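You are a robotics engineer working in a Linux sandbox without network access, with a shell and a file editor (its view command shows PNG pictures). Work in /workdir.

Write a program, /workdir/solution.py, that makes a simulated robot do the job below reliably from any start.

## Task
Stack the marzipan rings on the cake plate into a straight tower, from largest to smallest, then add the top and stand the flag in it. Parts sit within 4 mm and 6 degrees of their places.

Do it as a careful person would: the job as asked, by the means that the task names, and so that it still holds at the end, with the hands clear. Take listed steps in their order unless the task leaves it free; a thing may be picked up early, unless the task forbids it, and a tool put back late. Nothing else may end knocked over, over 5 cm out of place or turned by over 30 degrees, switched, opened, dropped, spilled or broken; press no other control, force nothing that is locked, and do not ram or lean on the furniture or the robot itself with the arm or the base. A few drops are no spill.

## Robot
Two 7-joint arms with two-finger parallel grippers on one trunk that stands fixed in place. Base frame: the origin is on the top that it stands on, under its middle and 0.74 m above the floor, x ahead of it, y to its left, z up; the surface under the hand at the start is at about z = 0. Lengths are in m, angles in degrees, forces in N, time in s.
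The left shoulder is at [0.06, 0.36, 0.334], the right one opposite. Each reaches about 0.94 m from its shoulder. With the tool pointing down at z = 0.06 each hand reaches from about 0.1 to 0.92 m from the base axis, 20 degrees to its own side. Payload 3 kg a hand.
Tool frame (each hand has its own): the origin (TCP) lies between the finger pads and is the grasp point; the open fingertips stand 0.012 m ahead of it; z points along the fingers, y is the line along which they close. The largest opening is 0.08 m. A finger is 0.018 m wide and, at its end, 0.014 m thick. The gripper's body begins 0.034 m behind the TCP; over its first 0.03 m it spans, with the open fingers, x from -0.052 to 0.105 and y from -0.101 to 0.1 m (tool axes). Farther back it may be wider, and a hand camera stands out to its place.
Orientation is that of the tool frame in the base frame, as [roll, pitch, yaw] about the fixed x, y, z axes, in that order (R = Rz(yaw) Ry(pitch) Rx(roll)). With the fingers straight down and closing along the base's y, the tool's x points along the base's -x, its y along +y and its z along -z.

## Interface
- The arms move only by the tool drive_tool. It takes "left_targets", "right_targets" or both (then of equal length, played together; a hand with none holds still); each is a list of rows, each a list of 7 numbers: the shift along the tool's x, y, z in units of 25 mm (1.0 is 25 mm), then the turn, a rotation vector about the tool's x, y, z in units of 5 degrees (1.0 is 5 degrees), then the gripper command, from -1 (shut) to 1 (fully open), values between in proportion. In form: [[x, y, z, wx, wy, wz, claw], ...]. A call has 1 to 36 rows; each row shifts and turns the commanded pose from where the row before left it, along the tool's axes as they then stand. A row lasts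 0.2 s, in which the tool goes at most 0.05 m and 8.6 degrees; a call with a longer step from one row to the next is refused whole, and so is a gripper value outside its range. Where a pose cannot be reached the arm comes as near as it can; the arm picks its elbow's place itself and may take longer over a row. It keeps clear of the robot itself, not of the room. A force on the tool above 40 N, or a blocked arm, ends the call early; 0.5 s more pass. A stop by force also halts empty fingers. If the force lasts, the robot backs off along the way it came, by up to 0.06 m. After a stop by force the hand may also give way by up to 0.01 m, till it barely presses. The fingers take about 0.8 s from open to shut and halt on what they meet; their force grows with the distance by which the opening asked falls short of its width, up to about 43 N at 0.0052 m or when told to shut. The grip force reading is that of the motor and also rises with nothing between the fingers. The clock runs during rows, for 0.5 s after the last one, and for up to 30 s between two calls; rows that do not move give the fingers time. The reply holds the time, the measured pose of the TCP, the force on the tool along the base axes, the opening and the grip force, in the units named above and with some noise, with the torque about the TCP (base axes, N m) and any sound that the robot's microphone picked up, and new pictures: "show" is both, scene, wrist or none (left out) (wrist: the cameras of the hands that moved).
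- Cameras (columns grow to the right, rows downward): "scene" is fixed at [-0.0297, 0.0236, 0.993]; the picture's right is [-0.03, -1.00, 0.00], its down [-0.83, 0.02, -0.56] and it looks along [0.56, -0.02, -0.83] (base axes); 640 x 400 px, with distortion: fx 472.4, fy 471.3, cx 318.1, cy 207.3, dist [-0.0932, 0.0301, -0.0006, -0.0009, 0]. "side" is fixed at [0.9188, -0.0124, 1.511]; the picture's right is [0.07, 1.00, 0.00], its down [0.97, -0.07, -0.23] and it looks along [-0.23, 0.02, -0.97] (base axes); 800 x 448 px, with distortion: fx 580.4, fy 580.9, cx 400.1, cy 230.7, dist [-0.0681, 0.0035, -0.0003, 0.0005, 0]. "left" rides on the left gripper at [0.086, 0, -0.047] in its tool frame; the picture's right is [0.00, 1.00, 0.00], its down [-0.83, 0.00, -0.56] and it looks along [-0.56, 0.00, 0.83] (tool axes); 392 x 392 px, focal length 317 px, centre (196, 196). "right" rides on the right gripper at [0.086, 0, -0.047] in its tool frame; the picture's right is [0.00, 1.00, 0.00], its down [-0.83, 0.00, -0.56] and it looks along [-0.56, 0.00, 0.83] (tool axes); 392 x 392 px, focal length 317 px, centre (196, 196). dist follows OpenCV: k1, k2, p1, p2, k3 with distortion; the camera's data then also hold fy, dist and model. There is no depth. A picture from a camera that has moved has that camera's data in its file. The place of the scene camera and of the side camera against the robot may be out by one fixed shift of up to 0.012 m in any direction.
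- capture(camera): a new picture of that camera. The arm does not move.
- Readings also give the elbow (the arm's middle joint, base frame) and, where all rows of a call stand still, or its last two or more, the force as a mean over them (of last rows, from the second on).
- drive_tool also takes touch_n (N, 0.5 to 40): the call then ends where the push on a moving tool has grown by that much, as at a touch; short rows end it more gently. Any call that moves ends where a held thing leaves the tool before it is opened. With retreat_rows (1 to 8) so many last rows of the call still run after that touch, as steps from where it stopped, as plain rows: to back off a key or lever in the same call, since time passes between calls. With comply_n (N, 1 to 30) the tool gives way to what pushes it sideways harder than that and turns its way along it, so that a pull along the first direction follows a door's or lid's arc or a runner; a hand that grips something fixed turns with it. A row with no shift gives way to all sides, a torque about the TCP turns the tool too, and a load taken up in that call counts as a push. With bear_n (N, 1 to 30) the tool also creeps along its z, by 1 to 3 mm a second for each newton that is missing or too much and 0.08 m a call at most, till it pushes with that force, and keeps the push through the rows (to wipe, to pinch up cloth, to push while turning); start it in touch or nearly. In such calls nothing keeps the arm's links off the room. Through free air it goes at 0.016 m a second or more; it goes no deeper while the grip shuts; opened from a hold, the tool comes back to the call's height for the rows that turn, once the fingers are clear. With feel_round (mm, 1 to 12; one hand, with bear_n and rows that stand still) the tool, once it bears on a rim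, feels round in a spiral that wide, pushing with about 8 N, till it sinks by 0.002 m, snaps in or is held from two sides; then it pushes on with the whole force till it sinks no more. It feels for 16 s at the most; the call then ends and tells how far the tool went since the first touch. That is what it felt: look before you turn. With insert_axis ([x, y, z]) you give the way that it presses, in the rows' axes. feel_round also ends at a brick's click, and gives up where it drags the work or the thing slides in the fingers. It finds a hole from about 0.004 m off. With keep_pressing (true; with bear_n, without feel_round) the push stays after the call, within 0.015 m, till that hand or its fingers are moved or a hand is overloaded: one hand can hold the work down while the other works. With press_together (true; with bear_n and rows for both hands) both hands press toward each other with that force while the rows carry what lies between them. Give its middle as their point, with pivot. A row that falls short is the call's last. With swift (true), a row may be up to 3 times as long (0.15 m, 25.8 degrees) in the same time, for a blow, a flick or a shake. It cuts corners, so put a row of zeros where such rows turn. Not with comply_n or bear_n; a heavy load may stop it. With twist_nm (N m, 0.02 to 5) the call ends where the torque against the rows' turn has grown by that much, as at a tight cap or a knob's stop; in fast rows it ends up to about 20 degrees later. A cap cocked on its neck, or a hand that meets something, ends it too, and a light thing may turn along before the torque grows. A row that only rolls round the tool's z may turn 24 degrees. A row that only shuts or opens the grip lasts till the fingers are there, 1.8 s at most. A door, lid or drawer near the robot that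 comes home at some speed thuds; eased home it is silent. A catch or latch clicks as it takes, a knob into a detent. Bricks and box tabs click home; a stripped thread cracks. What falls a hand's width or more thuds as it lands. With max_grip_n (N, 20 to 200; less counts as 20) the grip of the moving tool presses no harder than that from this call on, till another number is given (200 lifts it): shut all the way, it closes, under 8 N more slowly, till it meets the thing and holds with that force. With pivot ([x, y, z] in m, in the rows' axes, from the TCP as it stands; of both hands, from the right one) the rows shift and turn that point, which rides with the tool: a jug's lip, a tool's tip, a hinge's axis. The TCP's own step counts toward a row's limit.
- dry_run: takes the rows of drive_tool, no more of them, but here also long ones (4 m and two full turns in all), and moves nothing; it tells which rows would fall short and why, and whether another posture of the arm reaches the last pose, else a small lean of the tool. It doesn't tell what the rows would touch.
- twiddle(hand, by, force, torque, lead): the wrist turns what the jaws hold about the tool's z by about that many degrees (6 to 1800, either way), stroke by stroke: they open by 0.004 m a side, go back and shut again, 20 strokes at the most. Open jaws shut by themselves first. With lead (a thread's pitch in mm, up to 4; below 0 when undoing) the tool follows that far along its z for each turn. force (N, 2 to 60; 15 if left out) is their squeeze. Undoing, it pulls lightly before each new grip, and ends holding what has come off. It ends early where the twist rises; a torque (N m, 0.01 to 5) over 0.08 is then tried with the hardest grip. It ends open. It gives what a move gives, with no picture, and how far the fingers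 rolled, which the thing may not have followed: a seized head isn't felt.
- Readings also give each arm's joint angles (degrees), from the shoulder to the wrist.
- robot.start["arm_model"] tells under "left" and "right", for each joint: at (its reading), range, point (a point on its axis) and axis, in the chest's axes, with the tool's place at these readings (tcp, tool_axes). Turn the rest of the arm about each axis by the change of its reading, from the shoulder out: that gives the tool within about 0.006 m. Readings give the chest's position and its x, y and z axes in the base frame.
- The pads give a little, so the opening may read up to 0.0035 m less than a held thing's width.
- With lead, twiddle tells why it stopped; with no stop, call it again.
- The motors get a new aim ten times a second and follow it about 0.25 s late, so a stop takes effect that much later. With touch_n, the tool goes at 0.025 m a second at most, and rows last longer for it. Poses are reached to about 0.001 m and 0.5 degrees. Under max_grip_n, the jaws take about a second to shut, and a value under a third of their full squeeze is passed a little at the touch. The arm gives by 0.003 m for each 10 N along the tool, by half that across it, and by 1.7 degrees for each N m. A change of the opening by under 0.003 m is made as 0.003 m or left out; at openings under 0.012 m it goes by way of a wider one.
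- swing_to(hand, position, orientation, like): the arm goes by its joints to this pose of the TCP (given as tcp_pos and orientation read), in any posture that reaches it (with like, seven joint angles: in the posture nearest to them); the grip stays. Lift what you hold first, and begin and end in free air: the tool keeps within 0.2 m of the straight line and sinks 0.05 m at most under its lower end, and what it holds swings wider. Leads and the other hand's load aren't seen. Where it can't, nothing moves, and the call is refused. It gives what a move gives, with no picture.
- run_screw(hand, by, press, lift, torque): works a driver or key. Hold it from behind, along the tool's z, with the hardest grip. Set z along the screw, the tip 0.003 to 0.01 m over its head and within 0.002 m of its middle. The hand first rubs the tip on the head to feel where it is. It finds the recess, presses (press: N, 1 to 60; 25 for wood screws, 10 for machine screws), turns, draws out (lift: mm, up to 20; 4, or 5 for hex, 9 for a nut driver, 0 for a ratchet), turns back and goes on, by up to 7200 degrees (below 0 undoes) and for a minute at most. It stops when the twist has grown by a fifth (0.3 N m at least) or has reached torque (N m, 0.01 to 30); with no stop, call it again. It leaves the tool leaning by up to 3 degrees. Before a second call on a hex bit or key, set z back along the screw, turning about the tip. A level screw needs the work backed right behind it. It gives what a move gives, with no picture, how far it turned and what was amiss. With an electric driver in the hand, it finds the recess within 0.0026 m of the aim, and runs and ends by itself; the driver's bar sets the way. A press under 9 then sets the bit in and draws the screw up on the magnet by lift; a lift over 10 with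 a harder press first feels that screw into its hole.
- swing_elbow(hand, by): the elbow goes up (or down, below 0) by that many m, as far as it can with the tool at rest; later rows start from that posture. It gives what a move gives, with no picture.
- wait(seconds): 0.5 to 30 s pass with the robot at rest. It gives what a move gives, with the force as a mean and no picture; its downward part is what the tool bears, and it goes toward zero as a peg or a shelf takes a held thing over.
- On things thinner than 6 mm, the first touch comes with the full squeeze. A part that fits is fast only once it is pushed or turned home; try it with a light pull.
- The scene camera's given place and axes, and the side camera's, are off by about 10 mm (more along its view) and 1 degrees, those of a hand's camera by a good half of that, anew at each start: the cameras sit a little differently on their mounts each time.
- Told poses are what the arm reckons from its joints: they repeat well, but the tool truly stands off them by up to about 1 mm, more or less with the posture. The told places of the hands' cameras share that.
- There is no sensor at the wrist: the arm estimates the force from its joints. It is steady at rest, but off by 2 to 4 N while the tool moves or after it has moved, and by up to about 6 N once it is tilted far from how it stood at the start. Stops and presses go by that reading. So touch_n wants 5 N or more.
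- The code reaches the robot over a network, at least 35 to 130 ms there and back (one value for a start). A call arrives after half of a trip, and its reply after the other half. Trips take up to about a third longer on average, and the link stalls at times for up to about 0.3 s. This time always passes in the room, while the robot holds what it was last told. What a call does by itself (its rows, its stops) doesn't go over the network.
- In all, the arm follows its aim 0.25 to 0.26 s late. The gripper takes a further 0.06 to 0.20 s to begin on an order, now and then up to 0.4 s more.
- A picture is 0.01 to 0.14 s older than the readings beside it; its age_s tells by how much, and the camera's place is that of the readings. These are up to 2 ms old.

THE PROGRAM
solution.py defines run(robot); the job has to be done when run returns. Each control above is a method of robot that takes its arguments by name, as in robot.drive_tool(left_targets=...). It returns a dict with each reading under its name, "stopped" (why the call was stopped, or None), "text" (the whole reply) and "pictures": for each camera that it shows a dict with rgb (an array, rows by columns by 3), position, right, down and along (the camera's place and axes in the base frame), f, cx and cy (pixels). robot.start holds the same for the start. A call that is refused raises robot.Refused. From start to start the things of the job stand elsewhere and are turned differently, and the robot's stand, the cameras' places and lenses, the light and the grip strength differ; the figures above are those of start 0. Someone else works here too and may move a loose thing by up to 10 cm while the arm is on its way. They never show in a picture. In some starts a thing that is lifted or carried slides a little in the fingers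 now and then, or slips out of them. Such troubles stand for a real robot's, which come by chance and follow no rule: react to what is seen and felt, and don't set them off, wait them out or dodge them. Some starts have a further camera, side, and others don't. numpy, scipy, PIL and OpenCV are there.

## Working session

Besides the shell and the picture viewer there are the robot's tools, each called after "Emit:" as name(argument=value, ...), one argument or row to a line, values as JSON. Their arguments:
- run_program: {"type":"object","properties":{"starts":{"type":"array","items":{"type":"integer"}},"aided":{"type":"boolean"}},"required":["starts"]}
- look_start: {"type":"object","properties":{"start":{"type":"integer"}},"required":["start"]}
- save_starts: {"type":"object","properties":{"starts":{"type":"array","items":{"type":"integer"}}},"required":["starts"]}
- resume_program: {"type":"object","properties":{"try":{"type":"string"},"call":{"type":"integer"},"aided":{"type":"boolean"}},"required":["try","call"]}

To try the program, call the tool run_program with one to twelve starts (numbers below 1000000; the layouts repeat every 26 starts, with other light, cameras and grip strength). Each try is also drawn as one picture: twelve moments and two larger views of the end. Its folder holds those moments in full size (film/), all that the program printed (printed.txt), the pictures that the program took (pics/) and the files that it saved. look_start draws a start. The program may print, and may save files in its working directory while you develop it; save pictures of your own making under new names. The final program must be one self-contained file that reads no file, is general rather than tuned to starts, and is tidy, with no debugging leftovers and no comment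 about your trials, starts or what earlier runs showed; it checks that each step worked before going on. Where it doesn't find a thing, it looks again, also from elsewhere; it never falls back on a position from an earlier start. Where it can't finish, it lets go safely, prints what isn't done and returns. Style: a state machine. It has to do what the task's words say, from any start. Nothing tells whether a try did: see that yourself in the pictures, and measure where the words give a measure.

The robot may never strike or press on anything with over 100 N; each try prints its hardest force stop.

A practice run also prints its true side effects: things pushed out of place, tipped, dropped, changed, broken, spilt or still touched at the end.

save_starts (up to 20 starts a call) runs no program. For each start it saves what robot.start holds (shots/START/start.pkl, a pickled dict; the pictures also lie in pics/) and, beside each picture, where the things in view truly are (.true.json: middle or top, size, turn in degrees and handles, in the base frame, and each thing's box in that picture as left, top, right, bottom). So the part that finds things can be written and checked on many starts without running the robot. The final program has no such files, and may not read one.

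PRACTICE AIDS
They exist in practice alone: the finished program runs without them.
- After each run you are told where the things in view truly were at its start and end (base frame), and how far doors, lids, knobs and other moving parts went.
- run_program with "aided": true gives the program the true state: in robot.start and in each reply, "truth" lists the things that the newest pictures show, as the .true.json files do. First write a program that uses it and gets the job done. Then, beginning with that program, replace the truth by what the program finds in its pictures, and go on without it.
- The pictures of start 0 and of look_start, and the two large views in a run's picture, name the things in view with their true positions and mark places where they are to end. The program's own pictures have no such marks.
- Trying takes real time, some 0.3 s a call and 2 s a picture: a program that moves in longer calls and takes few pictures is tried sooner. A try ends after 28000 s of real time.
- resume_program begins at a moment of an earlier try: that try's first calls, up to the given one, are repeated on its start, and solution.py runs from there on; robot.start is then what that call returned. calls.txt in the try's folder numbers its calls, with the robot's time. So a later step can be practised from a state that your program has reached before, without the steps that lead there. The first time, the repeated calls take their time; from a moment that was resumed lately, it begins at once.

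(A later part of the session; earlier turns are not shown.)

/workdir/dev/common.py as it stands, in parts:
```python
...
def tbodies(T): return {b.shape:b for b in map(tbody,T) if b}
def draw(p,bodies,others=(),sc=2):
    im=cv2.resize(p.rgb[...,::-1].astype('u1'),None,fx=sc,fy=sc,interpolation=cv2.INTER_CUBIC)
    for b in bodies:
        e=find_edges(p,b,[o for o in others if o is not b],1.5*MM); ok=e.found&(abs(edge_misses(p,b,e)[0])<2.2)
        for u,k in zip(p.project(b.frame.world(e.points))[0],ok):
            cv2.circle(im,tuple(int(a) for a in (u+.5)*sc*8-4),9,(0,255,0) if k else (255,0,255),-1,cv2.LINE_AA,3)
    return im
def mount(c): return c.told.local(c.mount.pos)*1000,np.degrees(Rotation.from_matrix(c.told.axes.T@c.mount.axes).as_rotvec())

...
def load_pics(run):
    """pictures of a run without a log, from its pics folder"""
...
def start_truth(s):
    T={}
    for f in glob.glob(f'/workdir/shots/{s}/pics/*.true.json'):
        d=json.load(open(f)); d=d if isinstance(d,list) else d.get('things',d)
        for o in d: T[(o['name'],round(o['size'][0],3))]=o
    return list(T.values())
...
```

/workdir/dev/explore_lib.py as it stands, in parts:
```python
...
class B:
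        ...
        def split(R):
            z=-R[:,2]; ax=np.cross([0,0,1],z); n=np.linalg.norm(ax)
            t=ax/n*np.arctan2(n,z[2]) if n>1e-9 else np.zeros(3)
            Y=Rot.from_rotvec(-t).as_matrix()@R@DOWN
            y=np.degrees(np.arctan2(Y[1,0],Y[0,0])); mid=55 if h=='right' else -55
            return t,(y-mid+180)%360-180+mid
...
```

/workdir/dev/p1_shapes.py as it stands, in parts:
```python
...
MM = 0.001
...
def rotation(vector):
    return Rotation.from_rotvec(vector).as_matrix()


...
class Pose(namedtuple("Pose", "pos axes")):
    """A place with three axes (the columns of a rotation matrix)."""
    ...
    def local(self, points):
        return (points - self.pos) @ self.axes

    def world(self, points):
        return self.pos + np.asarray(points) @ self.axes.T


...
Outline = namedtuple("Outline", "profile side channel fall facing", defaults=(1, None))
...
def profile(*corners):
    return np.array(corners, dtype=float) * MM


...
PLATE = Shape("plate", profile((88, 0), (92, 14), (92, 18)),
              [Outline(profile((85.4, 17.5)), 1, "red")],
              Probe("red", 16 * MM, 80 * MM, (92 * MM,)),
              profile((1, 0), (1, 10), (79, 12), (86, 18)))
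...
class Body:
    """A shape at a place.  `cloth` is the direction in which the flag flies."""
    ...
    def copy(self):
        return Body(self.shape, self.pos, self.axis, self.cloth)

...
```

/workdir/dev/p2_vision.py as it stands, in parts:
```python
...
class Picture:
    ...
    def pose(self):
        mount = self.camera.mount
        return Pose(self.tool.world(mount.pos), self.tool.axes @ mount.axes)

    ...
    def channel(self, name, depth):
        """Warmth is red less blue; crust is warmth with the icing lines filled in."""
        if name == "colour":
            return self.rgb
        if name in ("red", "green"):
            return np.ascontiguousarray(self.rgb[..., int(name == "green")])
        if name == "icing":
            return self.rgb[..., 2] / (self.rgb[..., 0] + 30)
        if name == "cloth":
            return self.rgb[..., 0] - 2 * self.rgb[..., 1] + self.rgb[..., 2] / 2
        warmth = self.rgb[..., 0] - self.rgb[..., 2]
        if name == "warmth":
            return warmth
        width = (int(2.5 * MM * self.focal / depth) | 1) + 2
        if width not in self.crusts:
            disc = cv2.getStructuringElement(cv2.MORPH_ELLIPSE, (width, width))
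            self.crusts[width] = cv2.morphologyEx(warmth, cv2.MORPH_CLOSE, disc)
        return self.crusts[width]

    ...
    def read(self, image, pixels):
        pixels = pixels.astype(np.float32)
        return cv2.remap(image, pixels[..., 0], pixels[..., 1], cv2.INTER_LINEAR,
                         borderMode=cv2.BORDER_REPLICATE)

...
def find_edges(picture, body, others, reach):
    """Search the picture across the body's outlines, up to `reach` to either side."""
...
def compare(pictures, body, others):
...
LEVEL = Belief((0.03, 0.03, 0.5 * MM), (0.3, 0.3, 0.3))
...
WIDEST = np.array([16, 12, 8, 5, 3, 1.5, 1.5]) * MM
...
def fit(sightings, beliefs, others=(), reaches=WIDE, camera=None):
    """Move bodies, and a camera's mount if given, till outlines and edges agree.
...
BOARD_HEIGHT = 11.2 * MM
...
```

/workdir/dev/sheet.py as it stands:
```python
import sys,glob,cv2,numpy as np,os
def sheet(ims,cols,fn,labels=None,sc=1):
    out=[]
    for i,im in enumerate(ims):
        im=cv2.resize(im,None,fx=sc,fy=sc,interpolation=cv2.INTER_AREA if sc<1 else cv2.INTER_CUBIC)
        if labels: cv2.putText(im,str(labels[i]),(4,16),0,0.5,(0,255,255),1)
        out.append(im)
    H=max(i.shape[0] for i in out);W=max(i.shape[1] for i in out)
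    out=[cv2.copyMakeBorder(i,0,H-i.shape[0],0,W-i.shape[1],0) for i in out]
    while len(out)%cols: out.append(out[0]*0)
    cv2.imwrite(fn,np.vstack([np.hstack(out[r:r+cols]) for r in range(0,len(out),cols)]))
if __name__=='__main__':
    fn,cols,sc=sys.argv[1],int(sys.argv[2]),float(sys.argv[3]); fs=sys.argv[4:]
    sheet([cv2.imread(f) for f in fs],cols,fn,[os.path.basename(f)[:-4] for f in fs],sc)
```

```bash
cd /workdir/dev; cat p5_job.py
```

```text
# ----------------------------------------------------------------------- job

ORDER = RINGS + [TOP, FLAG]
FLAG_DEPTH = 24.5 * MM
HOVER = 0.055
WELL_PLACED = 2.2 * MM
MAX_TRIES = 7
MAX_SETBACKS = 25
# Yaw, pitch, distance and aim beside the plate of the views that calibrate a camera.
CALIBRATION_VIEWS = ((-20, 0, 0.32, 0.12), (45, -12, 0.23, 0.0), (90, 15, 0.38, 0.15),
                     (135, 0, 0.3, 0.08))


class Job:
    """The state machine.  Each state does one step and returns the next state."""

    def __init__(self, robot):
        self.robot = robot
        self.hands = [Hand(robot, "left"), Hand(robot, "right")]
        self.hand = self.hands[0]
        self.uncalibrated = list(self.hands)
        self.plate = self.holder = self.board = self.overview = None
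        self.plate_found = False
        self.loose = {}
        self.tower = []
        self.grip = self.load = self.imprint = self.last_seen = None
        self.tries = Counter()
        self.faults = []

    def run(self):
        state, setbacks = self.choose, 0
        while state:
            try:
                state = state()
            except (Setback, self.robot.Refused) as trouble:
                setbacks += 1
                print(f"{self.shape.name}: {trouble}")
                state = self.recover if setbacks < MAX_SETBACKS else self.finish

    # ---- states

    def choose(self):
        if self.uncalibrated or not self.plate_found:
            return self.find_plate
        if len(self.tower) == len(ORDER):
            return self.finish
        self.tries[self.shape] += 1
        if self.tries[self.shape] > MAX_TRIES:
            return self.finish
        return self.inspect if self.shape in self.loose else self.search

    def find_plate(self):
        for picture in self.lookouts(self.uncalibrated[:1] or self.hands):
            if not self.plate_found:
                self.spot_plate(picture)
            if not self.board:
                self.spot_board(picture)
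            if self.plate_found and self.board:
                self.overview = picture
                return self.calibrate if self.uncalibrated else self.choose
        self.faults.append("the plate or the board was not found")
        return self.finish

    def calibrate(self):
        """Learn how the camera sits on the hand from views of the plate and the parts."""
        hand, plate, camera = self.hand, self.plate, self.hand.camera
        pictures = [self.overview]
        for yaw, pitch, distance, aside in CALIBRATION_VIEWS:
            target = plate.middle + [0.03, hand.side * aside, 0]
            pictures.append(self.look(hand, target, distance, -hand.side * yaw, pitch))
        fit([(picture, plate) for picture in pictures], {plate: LEVEL}, (), WIDEST, camera)
        if not all(compare([picture], plate, ()).good(seen=0) for picture in pictures):
            self.plate_found, camera.mount = False, camera.told
            raise Setback("the views of the plate disagree")
        camera.doubt = MM
        self.discover(pictures)
        beliefs = {body: LEVEL if body.tilt < 2 else LOOSE
                   for body in self.bodies() if body.shape is not FLAG}
        fit(list(product(pictures, beliefs)), beliefs, self.screens(), NARROW, camera)
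        self.board = Pose(self.holder.pos, self.board.axes)
        if FLAG in self.loose:
            self.loose[FLAG] = Body(FLAG, self.holder.pos)
            fly_cloth(pictures, self.loose[FLAG])
        self.uncalibrated.remove(hand)
        return self.choose

    def search(self):
        """Look for the part from place after place; then once more, taking nothing as known."""
        for _ in range(2):
            for picture in self.lookouts(self.hands):
                self.refresh(picture)
                if self.shape in self.loose:
                    return self.inspect
            self.loose = {shape: body for shape, body in self.loose.items() if shape is FLAG}
        self.faults.append(f"the {self.shape.name} was not found")
        return self.finish

    def inspect(self):
        """Measure the part from near by and again from just above the grip."""
        shape = self.shape
        part = self.loose[shape]
        self.last_seen = part.pos
        grip = plan_grip(part, self.hands, self.room(shape))
        hand = grip.hand
        first = self.look(hand, part.middle, 0.17 + max(2 * shape.radius, shape.height) / 2,
                          hand.yaw(grip.pose))
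        self.refresh(first)
        if shape not in self.loose:
            raise Setback("it is no longer where it was")
        part = self.loose[shape]
        grip = plan_grip(part, [hand], self.room(shape))
        hand.opening = grip.opening
        second = self.travel(grip.pose.backed(APPROACH), look=True)
        found = self.settle([first, second], part)
        if not (found.good() and compare([second], found.body, self.screens(shape)).good(seen=0)):
            raise Setback("the two views of it disagree")
        self.loose[shape] = found.body
        start, end = part.frame, found.body.frame
        if np.linalg.norm(end.pos - start.pos) > 5 * MM or angle_between(part.axis, found.body.axis) > 7:
            return self.choose
        self.grip = Pose(end.world(start.local(grip.pose.pos)),
                         end.axes @ start.axes.T @ grip.pose.axes)
        return self.grasp

    def grasp(self):
        hand, shape = self.hand, self.shape
        part = self.loose[shape]
        picture = hand.move([self.grip], touch=8, look=True)
        if np.linalg.norm(hand.pose.pos - self.grip.pos) > 3 * MM:
            raise Setback("the fingers met something on the way down")
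        there = compare([picture], part, self.screens(shape))
        print("DEV share at grip", there.share, there.seen)
        if there.share < 0.3:
            raise Setback("it is not between the fingers")
        hand.pinch(hold_for(shape))
        self.imprint = None if shape is FLAG else Imprint(picture, part)
        self.load = self.loose.pop(shape).carried(hand.pose, TOOL)
        hand.move([hand.pose.shifted(0.035 * part.axis)], pace=0.02)
        return self.carry

    def carry(self):
        """Bring the part over the tower and see how it and the tower stand."""
        yaw = plan_placing(self.hand, self.load, self.seat(), self.room(self.shape, tower=False))
        above = self.seat() + UP * (FLAG_DEPTH + 0.03 if self.shape is FLAG else HOVER)
        picture = self.travel(placing_pose(self.load, above, yaw), look=True)
        if not self.see_load(picture):
            raise Setback("it has shifted too far in the fingers")
        self.see_tower(picture)
        return self.set_down

    def set_down(self):
        self.put(self.seat())
        return self.verify

    def verify(self):
        """Measure the part on the tower; it is taken again if it does not sit well."""
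        shape, hand = self.shape, self.hand
        part, pictures = self.loose.pop(shape), []
        yaw = hand.yaw(hand.pose)
        for turned in (0, -np.copysign(80, hand.twist(hand.pose))):
            self.loose[shape] = part
            pictures.append(self.look(hand, part.middle, 0.2 + shape.height / 2, yaw + turned))
            self.see_plate(pictures[-1])
            found = self.settle(pictures, part)
            off = apart(found.body.pos, self.seat())
            sits = (found.good(seen=0.25) and abs(found.body.pos[2] - self.seat()[2]) < 4 * MM
                    and found.body.tilt < (6 if shape is FLAG else 4))
            if sits and off < WELL_PLACED and shape is not FLAG:
                break
        del self.loose[shape]
        if sits and off < WELL_PLACED + 0.3 * MM * self.tries[shape]:
            print(f"{shape.name}: in place, {off / MM:.1f} mm and {found.body.tilt:.1f} degrees off")
            self.tower.append(found.body)
            self.last_seen = None
        elif found.good(seen=0.25):
            print(f"{shape.name}: {off / MM:.1f} mm and {found.body.tilt:.1f} degrees off")
            self.loose[shape] = found.body
        return self.choose

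    def recover(self):
        """Get the hand empty and free again."""
        hand = self.hand
        if self.load and hand.holding:
            self.put_aside()
            return self.choose
        if self.load:
            self.last_seen, self.load = hand.pose.world(self.load.pos), None
        if hand.squeeze > 1:
            hand.set_fingers(min(hand.gap + 0.012, OPEN))
        if hand.pose.pos[2] < 0.3:
            hand.move([hand.within_reach(hand.pose.backed(0.04))], pace=0.02)
        return self.choose

    def finish(self):
        """Let go of anything still held, take the hands away and say what is left undone."""
        for step in (self.put_aside, self.let_go, self.rest_hands):
            try:
                step()
            except (Setback, self.robot.Refused) as trouble:
                self.faults.append(str(trouble))
        left = [shape.name for shape in ORDER[len(self.tower):]]
        print("Not done: " + ", ".join(left) if left else "The tower is complete.")
        for fault in self.faults:
            print(fault)

    # ---- what is known

    @property
    def shape(self):
        """The part whose turn it is."""
        return ORDER[min(len(self.tower), len(ORDER) - 1)]

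    def seat(self):
        """Where that part belongs."""
        if self.shape is FLAG:
            return self.tower[-1].pos + UP * (TOP.height - FLAG_DEPTH)
        return self.plate.pos + UP * (PLATE_FLOOR + len(self.tower) * RINGS[0].height)

    def bodies(self):
        return [body for body in (self.plate, self.holder, *self.tower, *self.loose.values()) if body]

    def screens(self, shape=None):
        """The bodies that hide or blur the outline of this shape."""
        return [body for body in self.bodies() if body.shape not in (shape, PLATE)]

    def room(self, without=None, tower=True):
        return Room([body for body in self.bodies() if body.shape is not without
                     and (tower or body not in (self.plate, *self.tower))], self.board)

    # ---- seeing

    def spot_plate(self, picture):
        for place in likely_places(picture, PLATE, BOARD_HEIGHT, 3):
            found = match([picture], Body(PLATE, place), Belief((0.03,) * 3, LEVEL.tilt),
                          self.screens())
            if found.good(seen=0.3) and abs(found.body.pos[2] - BOARD_HEIGHT) < 0.03:
                self.move_plate(np.append(found.body.pos[:2], BOARD_HEIGHT))
                self.plate_found = True
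                return

    def move_plate(self, place):
        for body in self.tower:
            body.pos = body.pos + (place - self.plate.pos)
        self.plate = Body(PLATE, place)

    def spot_board(self, picture):
        """Find the flag holder: a round thing under the cloth, about which the board's edges fit."""
        best = 1.6
        for place in likely_places(picture, HOLDER, BOARD_HEIGHT, 30):
            found = match([picture], Body(HOLDER, place), LEVEL, (), NARROW)
            if found.share < 0.45:
                continue
            board = max((Pose(found.body.pos, turn("z", yaw)) for yaw in range(-12, 13)),
                        key=lambda board: board_contrast(picture, board))
            flag = Body(FLAG, board.pos)
            score = found.share + fly_cloth([picture], flag) + board_contrast(picture, board) / 60
            if score > best:
                best, self.board, self.holder = score, board, Body(HOLDER, board.pos)
                self.loose[FLAG] = flag

    def settle(self, pictures, guess):
        """Fit a part near a guess; it counts as lying level if that fits about as well."""
        others = self.screens(guess.shape)
        if guess.shape is FLAG:
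            return match(pictures, guess, Belief((MM, MM, 3 * MM), (4, 4, 4)), others)
        free = match(pictures, guess, LOOSE, others)
        levels = (0, BOARD_HEIGHT, self.seat()[2])
        height = min(levels, key=lambda z: abs(z - free.body.pos[2]))
        level = match(pictures, Body(guess.shape, np.append(free.body.pos[:2], height)),
                      LEVEL, others, NARROW)
        return level if level.share > free.share - 0.07 else free

    def discover(self, pictures):
        """Find in the first picture the parts whose places are unknown; the others check them."""
        accounted = [body.shape for body in (*self.bodies(), self.load) if body]
        finds = []
        for shape in (shape for shape in ORDER[:-1] if shape not in accounted):
            for place in likely_places(pictures[0], shape, BOARD_HEIGHT, 3):
                found = match(pictures[:1], Body(shape, place), LOOSE, self.screens())
                if found.share > 0.5 and -0.012 < found.body.lowest < 0.035:
                    found = self.settle(pictures, found.body)
                    if found.good(seen=0.45) and -0.006 < found.body.lowest < 0.032:
                        finds.append(found)
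        for found in sorted(finds, key=lambda f: abs(f.body.lowest - 0.006) / 0.1 - f.share):
            body = found.body
            if body.shape not in self.loose and all(
                    apart(body.pos, other.pos) > 0.015 for other in self.screens()):
                self.loose[body.shape] = body

    def refresh(self, picture):
        """Bring all that the picture shows up to date."""
        self.see_plate(picture)
        for shape, body in list(self.loose.items()):
            due = shape is self.shape
            if due or shape is not FLAG and compare([picture], body, self.screens(shape)).seen > 0.5:
                found = self.settle([picture], body)
                if found.good(seen=0.25) and found.body.lowest > -0.006:
                    self.loose[shape] = found.body
                else:
                    del self.loose[shape]
        self.discover([picture])

    def see_plate(self, picture):
        others = self.screens() + ([self.load.carried(TOOL, picture.tool)] if self.load else [])
        found = match([picture], self.plate, Belief((3 * MM, 3 * MM, 0.1 * MM), LEVEL.tilt), others)
        if found.good(seen=0.2):
            self.move_plate(found.body.pos)
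        elif found.seen > 0.2 and found.share < 0.4:
            self.plate_found = False
            raise Setback("the plate is no longer where it was")

    def see_tower(self, picture):
        self.see_plate(picture)
        if self.shape is FLAG:
            found = match([picture], self.tower[-1], LEVEL,
                          [*self.screens(TOP), self.load.carried(TOOL, picture.tool)], NARROW)
            if found.good(seen=0.25):
                self.tower[-1] = found.body

    def see_load(self, picture):
        """See how the part now lies in the fingers; return whether that could be made out."""
        if self.imprint:
            seen = self.imprint.follow(picture)
            print("DEV imprint", round(self.imprint.likeness, 3), np.round(self.imprint.slide[:3] / MM, 1), np.round(np.degrees(self.imprint.slide[3:]), 1))
        else:
            belief = Belief((8 * MM, 3 * MM, 2 * MM), (2, 4, 1), picture.tool.axes)
            found = match([picture], self.load.carried(TOOL, picture.tool), belief, ())
            print("DEV flag", found.share, found.seen)
            seen = found.body.carried(picture.tool, TOOL) if found.good(seen=0.2) else None
        self.load = seen or self.load
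        return seen is not None

    # ---- moving

    def travel(self, goal, look=False):
        hand = self.hand
        way = self.room().route(hand, goal, max(hand.gap, hand.opening), self.load)
        return hand.move(way, 0.035 if self.load else 0.045, look=look)

    def use(self, hand):
        """Give the work to this hand, with the other one out of its way."""
        for other in self.hands:
            away = np.linalg.norm(other.pose.pos - other.rest.pos) > 0.02
            if away and other is not hand or other.contorted:
                self.hand = other
                self.travel(other.rest)
                if other.contorted:
                    other.straighten()
        self.hand = hand

    def rest_hands(self):
        self.use(None)

    def look(self, hand, target, distance, yaw, pitch=0):
        self.use(hand)
        hand.opening = OPEN
        screens = [body for body in self.tower if apart(body.pos, target) > 0.08]
        return self.travel(plan_view(hand, target, distance, yaw, pitch, self.room(), screens), True)

    def lookouts(self, hands):
        """Yield pictures of where the part was last seen, then of all that is within reach."""
        spots = [] if self.last_seen is None else [(*self.last_seen[:2], 0.36, 10)]
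        spots += [(0.58, 0.22 * hand.side, 0.53, 34) for hand in hands]
        spots += [(x, y * hand.side, 0.37, 34) for hand in hands
                  for x, y in ((0.72, 0.1), (0.45, 0.1), (0.4, 0.42), (0.72, 0.42))]
        for x, y, distance, pitch in spots:
            hand = max(hands, key=lambda hand: hand.side * y)
            yield self.look(hand, np.array([x, y, BOARD_HEIGHT]), distance, 0, pitch)

    def put(self, seat):
        """Lower the load from above onto the seat, by touch, and let it go."""
        hand, shape = self.hand, self.load.shape
        yaw = np.degrees(np.arctan2(*(hand.pose.axes @ placing_pose(self.load, seat, 0).axes.T)[1::-1, 0]))
        near = seat + UP * (FLAG_DEPTH + 4 * MM if shape is FLAG else 0.01)
        for _ in range(3):
            self.see_load(hand.move([placing_pose(self.load, near, yaw)], pace=0.02, look=True))
            held = self.load.carried(TOOL, hand.pose)
            if apart(held.pos, seat) < 1.2 * MM and held.tilt < 2:
                break
        end = seat + UP * (RIM_LIFT if shape is RINGS[0] else -2 * MM)
        hand.move([placing_pose(self.load, end, yaw)], touch=5)
        if hand.pose.world(self.load.pos)[2] > seat[2] + 9 * MM:
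            raise Setback("it met something on the way down")
        self.let_go()
        self.loose[shape].pos = seat

    def let_go(self):
        hand = self.hand
        if self.load:
            self.loose[self.load.shape] = self.load.carried(TOOL, hand.pose)
            self.load = None
            hand.set_fingers(min(hand.gap + 0.013, OPEN))
            hand.move([hand.pose.backed(0.035)], pace=0.025)

    def put_aside(self):
        """Set the load down on the nearest free spot of the board; the flag, in its holder."""
        if not self.load:
            return
        hand, shape = self.hand, self.load.shape
        spots = [self.holder.pos]
        if shape is not FLAG:
            ranges = [np.arange(low + shape.radius, high - shape.radius, 0.02)
                      for low, high in zip(*BOARD)]
            spots = self.board.world(np.array(list(product(*ranges, [0.0]))))

        def cost(spot):
            gap = min(apart(spot, body.pos) - body.shape.radius - shape.radius
                      for body in self.bodies())
            return apart(spot, hand.rest.pos) + 20 * max(0.045 - gap, 0)

        spot = min(spots, key=cost)
        yaw = plan_placing(hand, self.load, spot, self.room(HOLDER))
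        self.travel(placing_pose(self.load, spot + HOVER * UP, yaw))
        self.put(spot)


def run(robot):
    Job(robot).run()
```

```bash
cd /workdir/dev; cat tail_dev.py common.py; cat /tmp/c2.py; ls ../runs
```

```text
import pickle as _pickle, time as _time, traceback as _tb, sys as _sys


class _Rec:
    def __init__(self, robot):
        self.robot, self.start, self.Refused, self.log, self.job, self.n = robot, robot.start, robot.Refused, [], None, 0
        self.cpu = _time.process_time(); self.truth = {}

    def __getattr__(self, name):
        def call(**kw):
            f = _sys._getframe(1); stack = []
            while f: stack.append(f.f_code.co_name); f = f.f_back
            stack = [s for s in stack[::-1] if hasattr(Job, s) and s not in ('run',)]
            cpu = _time.process_time() - self.cpu
            rep = getattr(self.robot, name)(**kw); self.n += 1
            job = self.job; h = job.hand.name if job.hand else 'left'
            tag = '/'.join(stack) + ' ' + job.shape.name
            snap = dict(bodies=[(b.shape.name, b.pos.copy(), b.axis.copy()) for b in job.bodies()], load=job.load and (job.load.shape.name, job.load.pos.copy(), job.load.axis.copy()), mounts={x.name: tuple(x.camera.mount) for x in job.hands}, n=self.n)
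            self.log.append((tag, {**rep, 'snap': snap}))
            if h + '_tcp_pos' in rep:
                rows = kw.get(h + '_targets', [])
                extra = ''
                for o in rep.get('truth') or []:
                    nm = f"{o['size'][0] * 1000:.0f} mm ring" if o['name'] == 'marzipan ring' else o['name'].split()[-1]
                    c = np.array(o['centre'])
                    if nm == job.shape.name and job.load:
                        ax = Rotation.from_euler('xyz', rep[h + '_orientation'], degrees=True).as_matrix()
                        extra += f" held true {np.round((c - rep[h + '_tcp_pos']) @ ax * 1000, 1)} tilt {o['tilt']} est {np.round(job.load.middle * 1000, 1)}"
                    elif nm in self.truth and nm not in ('leaflet',) and np.linalg.norm(c - self.truth[nm]) > 0.0025:
                        extra += f" MOVED {nm} {self.truth[nm]}->{c} tilt {o['tilt']}"
                    self.truth[nm] = c
                print(f"   [{self.n}] t={rep['time_s']} cpu={cpu:.1f} {tag} {h[0]} {name if name != 'drive_tool' else len(rows)} p={rep[h + '_tcp_pos']} o={rep[h + '_orientation']} F={rep[h + '_contact_force']} gap={rep[h + '_finger_gap']} {rep[h + '_grasp_force']} q={[round(q) for q in rep[h + '_joint angles']]} {(rep['stopped'] or '')[:110]}{extra}")
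            self.cpu = _time.process_time()
            return rep
        return call


def run(robot):
    rec = _Rec(robot)
    rec.job = job = Job(rec)
    try:
        job.run()
    except Exception:
        _tb.print_exc(file=_sys.stdout)
    finally:
        for h in job.hands: print(h.name, 'mount', np.round(h.camera.told.local(h.camera.mount.pos) * 1000, 1))
        _pickle.dump((robot.start, rec.log), open('log.pkl', 'wb'))
import sys,pickle,time; sys.path.insert(0,'/workdir/dev')
from sheet import sheet
import glob
src=''.join(open(f).read() for f in sorted(glob.glob('/workdir/dev/p[0-9]_*.py')))
exec(compile(src,'sol','exec'))
np.set_printoptions(precision=2,suppress=True,linewidth=200)
def tool_of(r,h): return Pose(np.array(r[h+'_tcp_pos']),Rotation.from_euler('xyz',r[h+'_orientation'],degrees=True).as_matrix())
def load(run):
    st,log=pickle.load(open(f'/workdir/runs/{run}/log.pkl','rb'))
    cams={h:Camera(tool_of(st,h),st['pictures'][h]) for h in('left','right')}
    P=[]
    for tag,r in log:
        for h,s in r['pictures'].items():
            if h in cams and h+'_tcp_pos' in r:
                p=Picture(cams[h],s,r[h+'_tcp_pos'],r[h+'_finger_gap']); p.tag=tag; p.hand=h; p.truth=r.get('truth'); P.append(p)
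    return st,cams,P
def tbody(o):
    n=o['name']; c=np.array(o['centre'])
    sh=RINGS[round((.145-o['size'][0])/.01)] if n=='marzipan ring' else TOP if 'top' in n else PLATE if 'plate' in n else FLAG if 'flag' in n else None
    if sh is None: return None
    if sh is FLAG: c=c-.02*np.array([np.cos(np.radians(o['yaw'])),np.sin(np.radians(o['yaw'])),0])
    b=Body(sh,c-UP*sh.height/2); b.ttilt=o['tilt']; return b
def tbodies(T): return {b.shape:b for b in map(tbody,T) if b}
def draw(p,bodies,others=(),sc=2):
    im=cv2.resize(p.rgb[...,::-1].astype('u1'),None,fx=sc,fy=sc,interpolation=cv2.INTER_CUBIC)
    for b in bodies:
        e=find_edges(p,b,[o for o in others if o is not b],1.5*MM); ok=e.found&(abs(edge_misses(p,b,e)[0])<2.2)
        for u,k in zip(p.project(b.frame.world(e.points))[0],ok):
            cv2.circle(im,tuple(int(a) for a in (u+.5)*sc*8-4),9,(0,255,0) if k else (255,0,255),-1,cv2.LINE_AA,3)
    return im
def mount(c): return c.told.local(c.mount.pos)*1000,np.degrees(Rotation.from_matrix(c.told.axes.T@c.mount.axes).as_rotvec())

def use_mounts(cams):
    M=pickle.load(open('/workdir/v/mounts.pkl','rb'))
    for c in cams.values():
        k=tuple(np.round(c.told.pos,7))
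        if k in M: c.mount=Pose(*M[k]); c.doubt=MM

import json,os
def load_pics(run):
    """pictures of a run without a log, from its pics folder"""
    s=int(run.split('start')[1]); d=f'/workdir/runs/{run}/pics'
    def shot(f):
        j=json.load(open(f[:-3]+'json')); j['rgb']=cv2.imread(f)[...,::-1]; return j
    st=pickle.load(open(f'/workdir/shots/{s}/start.pkl','rb')) if os.path.exists(f'/workdir/shots/{s}/start.pkl') else None
    cams={h:Camera(tool_of(st,h),st['pictures'][h]) for h in('left','right')}
    P=[]
    for f in sorted(glob.glob(d+'/*.png'),key=lambda f:int(os.path.basename(f).split('_')[0])):
        n,h=os.path.basename(f)[:-4].split('_')
        if h in cams and int(n)>0:
            j=shot(f); c=cams[h]; ax=Camera.axes_of(j)@c.told.axes.T
            p=Picture(c,j,np.array(j['position'])-ax@c.told.pos,0.08); p.hand=h; p.n=int(n); P.append(p)
    return st,cams,P
def start_truth(s):
    T={}
    for f in glob.glob(f'/workdir/shots/{s}/pics/*.true.json'):
        d=json.load(open(f)); d=d if isinstance(d,list) else d.get('things',d)
        for o in d: T[(o['name'],round(o['size'][0],3))]=o
    return list(T.values())
class R: pass
def new_job(st):
    r=R(); r.start=st; return Job(r)
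exec(open('/workdir/dev/common.py').read())
old=Picture.channel
def channel(self,name,depth):
    if name=='white': return (1+K)*self.rgb[...,0]-K*self.rgb[...,2]
    if name=='blue': return np.ascontiguousarray(self.rgb[...,2])
    return old(self,name,depth)
Picture.channel=channel
runs=['009_start6','009_start1','009_start9','009_start0']+['012_start%d'%s for s in (2,3,4,8,13,17,25)]
for run in runs:
    st,cams,P=load_pics(run); T=tbodies(start_truth(int(run.split('start')[1])))
    for h in ('left','right'):
        P5=[p for p in P if p.hand==h][:5]
        if len(P5)<5: continue
        line=f'{run} {h[0]} '
        for K in (0,1,2):
            PLATE.outlines=[Outline(profile((85.4,17.5)),1,'white')]
            cam=P5[0].camera; cam.mount=cam.told
            plate=Body(PLATE,np.append(T[PLATE].pos[:2]+[.004,-.004],BOARD_HEIGHT))
            fit([(p,plate) for p in P5],{plate:LEVEL},(),WIDEST,cam)
            ms=[compare([p],plate,()) for p in P5]
            res=np.concatenate([edge_misses(p,plate,e)[0][e.found] for p in P5 for e in [find_edges(p,plate,(),1.5*MM)]])
            line+=f'| min {min(m.share for m in ms):.2f} rms {res.std():.2f} mean {res.mean():.2f} d {np.round((plate.pos-T[PLATE].pos)[:2]*1000,1)} {np.round(mount(cam)[0],1)}'
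        print(line)
003_start0
004_start0
005_start9
006_start9
007_start0
008_start1
008_start11
008_start12
008_start14
008_start15
008_start2
008_start20
008_start24
008_start3
008_start5
008_start6
008_start8
009_start0
009_start1
009_start6
009_start9
010_start0
010_start1
010_start2
010_start9
011_start0
011_start1
011_start2
011_start9
012_start0
012_start13
012_start17
012_start2
012_start25
012_start3
012_start4
012_start8
```

```bash
cd /workdir/dev; python3 - <<'E'
import re
s=open('p2_vision.py').read()
s=s.replace('''        if name == "icing":
''','''        if name == "white":
            return 3 * self.rgb[..., 0] - 2 * self.rgb[..., 2]
        if name == "icing":
''')
open('p2_vision.py','w').write(s)
s=open('p1_shapes.py').read()
s=s.replace('[Outline(profile((85.4, 17.5)), 1, "red")]','[Outline(profile((85.4, 17.5)), 1, "white")]')
open('p1_shapes.py','w').write(s)
E
cat > /tmp/c3.py <<'E'
exec(open('/workdir/dev/common.py').read())
runs=['009_start6','009_start1','009_start9','009_start0']+['012_start%d'%s for s in (2,3,4,8,13,17,25)]
ims=[]
for run in runs:
    st,cams,P=load_pics(run); T=tbodies(start_truth(int(run.split('start')[1])))
    for h in ('left','right'):
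        P5=[p for p in P if p.hand==h][:5]
        if len(P5)<5: continue
        cam=P5[0].camera; cam.mount=cam.told
        plate=Body(PLATE,np.append(T[PLATE].pos[:2]+[.004,-.004],BOARD_HEIGHT))
        fit([(p,plate) for p in P5],{plate:LEVEL},(),WIDEST,cam)
        ms=[compare([p],plate,()) for p in P5]
        print(run,h,[round(m.share,2) for m in ms],[round(m.seen,2) for m in ms],np.round((plate.pos-T[PLATE].pos)[:2]*1000,1))
        k=int(np.argmin([m.share for m in ms]))
        if ms[k].share<0.88: ims.append(draw(P5[k],[plate],sc=1))
n=len(ims); print(n)
while len(ims)%4: ims.append(ims[0]*0)
cv2.imwrite('/workdir/v/cal.png',np.vstack([np.hstack(ims[i:i+4]) for i in range(0,len(ims),4)]))
E
python3 /tmp/c3.py
```

```text
009_start6 left [np.float64(1.0), np.float64(1.0), np.float64(1.0), np.float64(1.0), np.float64(1.0)] [0.7, 0.66, 1.0, 1.0, 0.84] [-0.1  0.8]
009_start1 left [np.float64(0.99), np.float64(0.89), np.float64(1.0), np.float64(0.74), np.float64(0.92)] [0.82, 0.7, 1.0, 1.0, 0.91] [0.4 1.3]
009_start1 right [np.float64(1.0), np.float64(1.0), np.float64(1.0), np.float64(1.0), np.float64(1.0)] [1.0, 0.79, 1.0, 0.89, 0.93] [-1.  -0.6]
009_start9 left [np.float64(1.0), np.float64(1.0), np.float64(0.93), np.float64(0.89), np.float64(1.0)] [0.82, 0.74, 1.0, 1.0, 0.91] [0.4 1. ]
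009_start9 right [np.float64(1.0), np.float64(1.0), np.float64(1.0), np.float64(1.0), np.float64(1.0)] [0.83, 0.71, 1.0, 1.0, 1.0] [0.3 0.6]
009_start0 left [np.float64(1.0), np.float64(0.99), np.float64(1.0), np.float64(0.99), np.float64(1.0)] [0.85, 0.75, 1.0, 1.0, 0.86] [0.7 0.5]
009_start0 right [np.float64(1.0), np.float64(1.0), np.float64(1.0), np.float64(1.0), np.float64(1.0)] [1.0, 0.76, 1.0, 1.0, 0.82] [-0.2 -0.9]
012_start2 left [np.float64(1.0), np.float64(0.86), np.float64(1.0), np.float64(1.0), np.float64(1.0)] [0.73, 0.71, 1.0, 1.0, 0.94] [ 0.7 -0.1]
012_start2 right [np.float64(1.0), np.float64(1.0), np.float64(1.0), np.float64(1.0), np.float64(1.0)] [1.0, 0.77, 1.0, 0.9, 1.0] [-1.7  1. ]
012_start3 left [np.float64(1.0), np.float64(0.98), np.float64(0.84), np.float64(1.0), np.float64(1.0)] [1.0, 0.76, 1.0, 0.89, 1.0] [-0.3 -0. ]
012_start3 right [np.float64(1.0), np.float64(1.0), np.float64(1.0), np.float64(1.0), np.float64(1.0)] [0.5, 0.76, 1.0, 1.0, 1.0] [-0.6  1. ]
012_start4 left [np.float64(1.0), np.float64(0.93), np.float64(0.92), np.float64(0.89), np.float64(1.0)] [1.0, 0.72, 1.0, 0.84, 1.0] [-0.2  1.1]
012_start4 right [np.float64(1.0), np.float64(1.0), np.float64(1.0), np.float64(1.0), np.float64(1.0)] [0.79, 0.72, 1.0, 1.0, 0.85] [ 0.4 -1.5]
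012_start8 left [np.float64(1.0), np.float64(0.86), np.float64(1.0), np.float64(1.0), np.float64(1.0)] [0.76, 0.74, 1.0, 1.0, 0.96] [-0.8 -1. ]
012_start8 right [np.float64(1.0), np.float64(0.99), np.float64(1.0), np.float64(1.0), np.float64(1.0)] [0.91, 0.72, 1.0, 1.0, 1.0] [0.  0.5]
012_start13 left [np.float64(1.0), np.float64(1.0), np.float64(1.0), np.float64(1.0), np.float64(1.0)] [0.98, 0.77, 1.0, 0.87, 0.92] [-0.9 -1.7]
012_start13 right [np.float64(1.0), np.float64(1.0), np.float64(1.0), np.float64(1.0), np.float64(1.0)] [0.88, 0.72, 1.0, 1.0, 1.0] [-0.4  2. ]
012_start17 left [np.float64(1.0), np.float64(1.0), np.float64(0.96), np.float64(1.0), np.float64(1.0)] [1.0, 0.76, 1.0, 0.91, 0.89] [ 0.2 -0.2]
012_start17 right [np.float64(1.0), np.float64(1.0), np.float64(1.0), np.float64(1.0), np.float64(1.0)] [1.0, 0.73, 1.0, 1.0, 0.88] [-1.   0.4]
012_start25 left [np.float64(1.0), np.float64(1.0), np.float64(1.0), np.float64(0.91), np.float64(1.0)] [0.56, 0.72, 0.91, 1.0, 0.96] [-0.2  0.8]
4
```

View /workdir/v/cal.png

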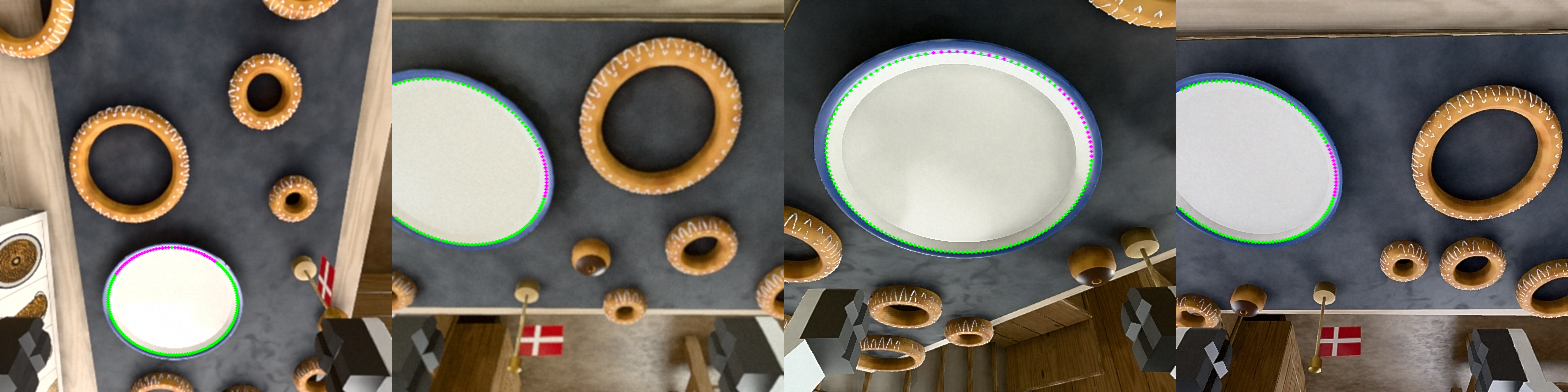

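```bash
cd /workdir/dev; cat > /tmp/c4.py <<'E'
exec(open('/workdir/dev/common.py').read())
runs=['009_start1','009_start9','012_start2','012_start3','012_start4','012_start8','012_start25']
for run in runs:
    st,cams,P=load_pics(run); T=tbodies(start_truth(int(run.split('start')[1])))
    for h in ('left','right'):
        P5=[p for p in P if p.hand==h][:5]
        if len(P5)<5: continue
        cam=P5[0].camera; cam.mount=cam.told
        plate=Body(PLATE,np.append(T[PLATE].pos[:2]+[.004,-.004],BOARD_HEIGHT))
        fit([(p,plate) for p in P5],{plate:LEVEL},(),WIDEST,cam)
        E=[find_edges(p,plate,(),2.5*MM) for p in P5]
        m0=cam.mount; p0=plate.pos.copy(); f0=P5[0].focal
        def res(x,mode):
            cam.mount=Pose(m0.world(x[:3]*MM),m0.axes@rotation(np.radians(x[3:6])))
            out=[]
            for p,e in zip(P5,E):
                pts=p0+np.append(x[6:8],0)*MM+e.points
                loc=p.pose.local(pts); u=loc[:,:2]/loc[:,2:]
                f=f0*(1+(x[8]/100 if mode>=1 else 0)); k=x[9] if mode>=2 else 0
                u=u*(1+k*(u**2).sum(1,keepdims=True))
                px=p.centre+f*u
                out.append((((px-e.pixels)*e.normals).sum(1))[e.found])
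            return np.concatenate(out+[x[:3]/10,x[3:6]/.8,x[8:]*.01])
        line=f'{run} {h[0]} f={f0:.1f} '
        for mode in (0,1,2):
            r=least_squares(res,np.zeros(10),args=(mode,))
            line+=f'| rms {r.fun.std():.2f} df {r.x[8]:.2f} k {r.x[9]:.3f} m {np.round(mount(cam)[0],1)} {np.round(mount(cam)[1],2)}'
        print(line)
E
python3 /tmp/c4.py; cat ../runs/012_start2/pics/000_left.json
```

```text
009_start1 l f=317.0 | rms 0.42 df 0.00 k 0.000 m [ 4.1 -2.8  3.9] [-0.52  0.06 -0.26]| rms 0.40 df 0.69 k 0.000 m [ 4.5 -3.1  2.2] [-0.58 -0.01 -0.15]| rms 0.38 df 0.06 k 0.019 m [ 4.5 -2.9  2.7] [-0.54 -0.   -0.25]
009_start1 r f=317.0 | rms 0.18 df 0.00 k 0.000 m [ 4.6  5.1 -7.4] [ 0.36  0.11 -0.03]| rms 0.18 df -0.01 k 0.000 m [ 4.6  5.1 -7.4] [ 0.37  0.11 -0.03]| rms 0.17 df -0.25 k 0.008 m [ 4.5  5.2 -7.2] [0.38 0.12 0.01]
009_start9 l f=317.0 | rms 0.54 df 0.00 k 0.000 m [ 2.   0.1 -5.9] [-0.05  0.41  0.23]| rms 0.54 df 0.04 k 0.000 m [ 2.   0.1 -6. ] [-0.05  0.4   0.24]| rms 0.54 df -0.16 k 0.006 m [ 2.   0.2 -5.8] [-0.03  0.4   0.21]
009_start9 r f=317.0 | rms 0.21 df 0.00 k 0.000 m [0.1 4.1 5.9] [ 0.38 -0.16  0.39]| rms 0.19 df -0.45 k 0.000 m [0.3 4.2 7. ] [ 0.4  -0.21  0.46]| rms 0.19 df -0.59 k 0.004 m [0.3 4.3 7.1] [ 0.41 -0.22  0.48]
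012_start2 l f=317.0 | rms 0.34 df 0.00 k 0.000 m [ 4.1 -0.9  3.8] [ 0.48 -0.37 -0.23]| rms 0.33 df 0.56 k 0.000 m [ 4.3 -1.1  2.5] [ 0.43 -0.43 -0.13]| rms 0.33 df 0.53 k 0.001 m [ 4.3 -1.1  2.5] [ 0.44 -0.43 -0.14]
012_start2 r f=317.0 | rms 0.19 df 0.00 k 0.000 m [ 4.7  3.7 -0.9] [ 0.53  0.36 -0.06]| rms 0.18 df -0.39 k 0.000 m [5.  3.8 0.1] [ 0.55  0.31 -0.  ]| rms 0.18 df -0.41 k 0.001 m [5.  3.8 0.1] [ 0.55  0.31 -0.  ]
012_start3 l f=317.0 | rms 0.50 df 0.00 k 0.000 m [-7.2  3.9  0. ] [-0.48  0.56  0.43]| rms 0.50 df -0.39 k 0.000 m [-7.4  4.   1.1] [-0.47  0.6   0.39]| rms 0.49 df -0.01 k -0.015 m [-7.5  4.   0.8] [-0.48  0.61  0.42]
012_start3 r f=317.0 | rms 0.20 df 0.00 k 0.000 m [-0.5 -0.5  6.1] [ 0.35 -0.19  0.06]| rms 0.14 df -0.70 k 0.000 m [-0.2 -0.1  7.8] [ 0.43 -0.26  0.19]| rms 0.14 df -0.89 k 0.006 m [-0.2 -0.   7.9] [ 0.44 -0.26  0.21]
012_start4 l f=317.0 | rms 0.59 df 0.00 k 0.000 m [-12.1   2.7   5.9] [-0.11  0.14 -0.19]| rms 0.58 df 0.43 k 0.000 m [-11.9   2.6   4.8] [-0.14  0.1  -0.14]| rms 0.58 df 0.20 k 0.006 m [-11.9   2.6   5. ] [-0.13  0.1  -0.16]
012_start4 r f=317.0 | rms 0.22 df 0.00 k 0.000 m [-5.8  2.9 -3.1] [-0.35 -0.25 -0.44]| rms 0.22 df -0.07 k 0.000 m [-5.7  2.9 -2.9] [-0.34 -0.26 -0.43]| rms 0.21 df -0.35 k 0.009 m [-5.8  3.  -2.7] [-0.32 -0.26 -0.38]
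012_start8 l f=317.0 | rms 0.29 df 0.00 k 0.000 m [ 7. -9. -8.] [ 0.13 -0.08 -0.1 ]| rms 0.29 df 0.09 k 0.000 m [ 7.1 -9.1 -8.3] [ 0.12 -0.09 -0.09]| rms 0.29 df 0.14 k -0.001 m [ 7.1 -9.1 -8.3] [ 0.12 -0.1  -0.08]
012_start8 r f=317.0 | rms 0.24 df 0.00 k 0.000 m [-0.   4.8  4.1] [-0.06 -0.16 -0.24]| rms 0.21 df -0.44 k 0.000 m [0.2 4.9 5.2] [-0.04 -0.22 -0.17]| rms 0.20 df -0.62 k 0.005 m [0.2 5.  5.3] [-0.03 -0.22 -0.14]
012_start25 l f=317.0 | rms 0.29 df 0.00 k 0.000 m [ 3.8 -7.7  2.4] [0.4  0.15 0.22]| rms 0.29 df 0.02 k 0.000 m [ 3.8 -7.7  2.4] [0.4  0.15 0.22]| rms 0.29 df 0.06 k -0.001 m [ 3.8 -7.7  2.4] [0.39 0.14 0.23]
{"position": [0.482, 0.2109, 0.3229], "right": [-0.0033, 1.0, 0.0005], "down": [0.827, 0.0024, 0.5623], "along": [0.5623, 0.0022, -0.827], "f": 317.0, "cx": 196.0, "cy": 196.0, "age_s": 0.037}
```

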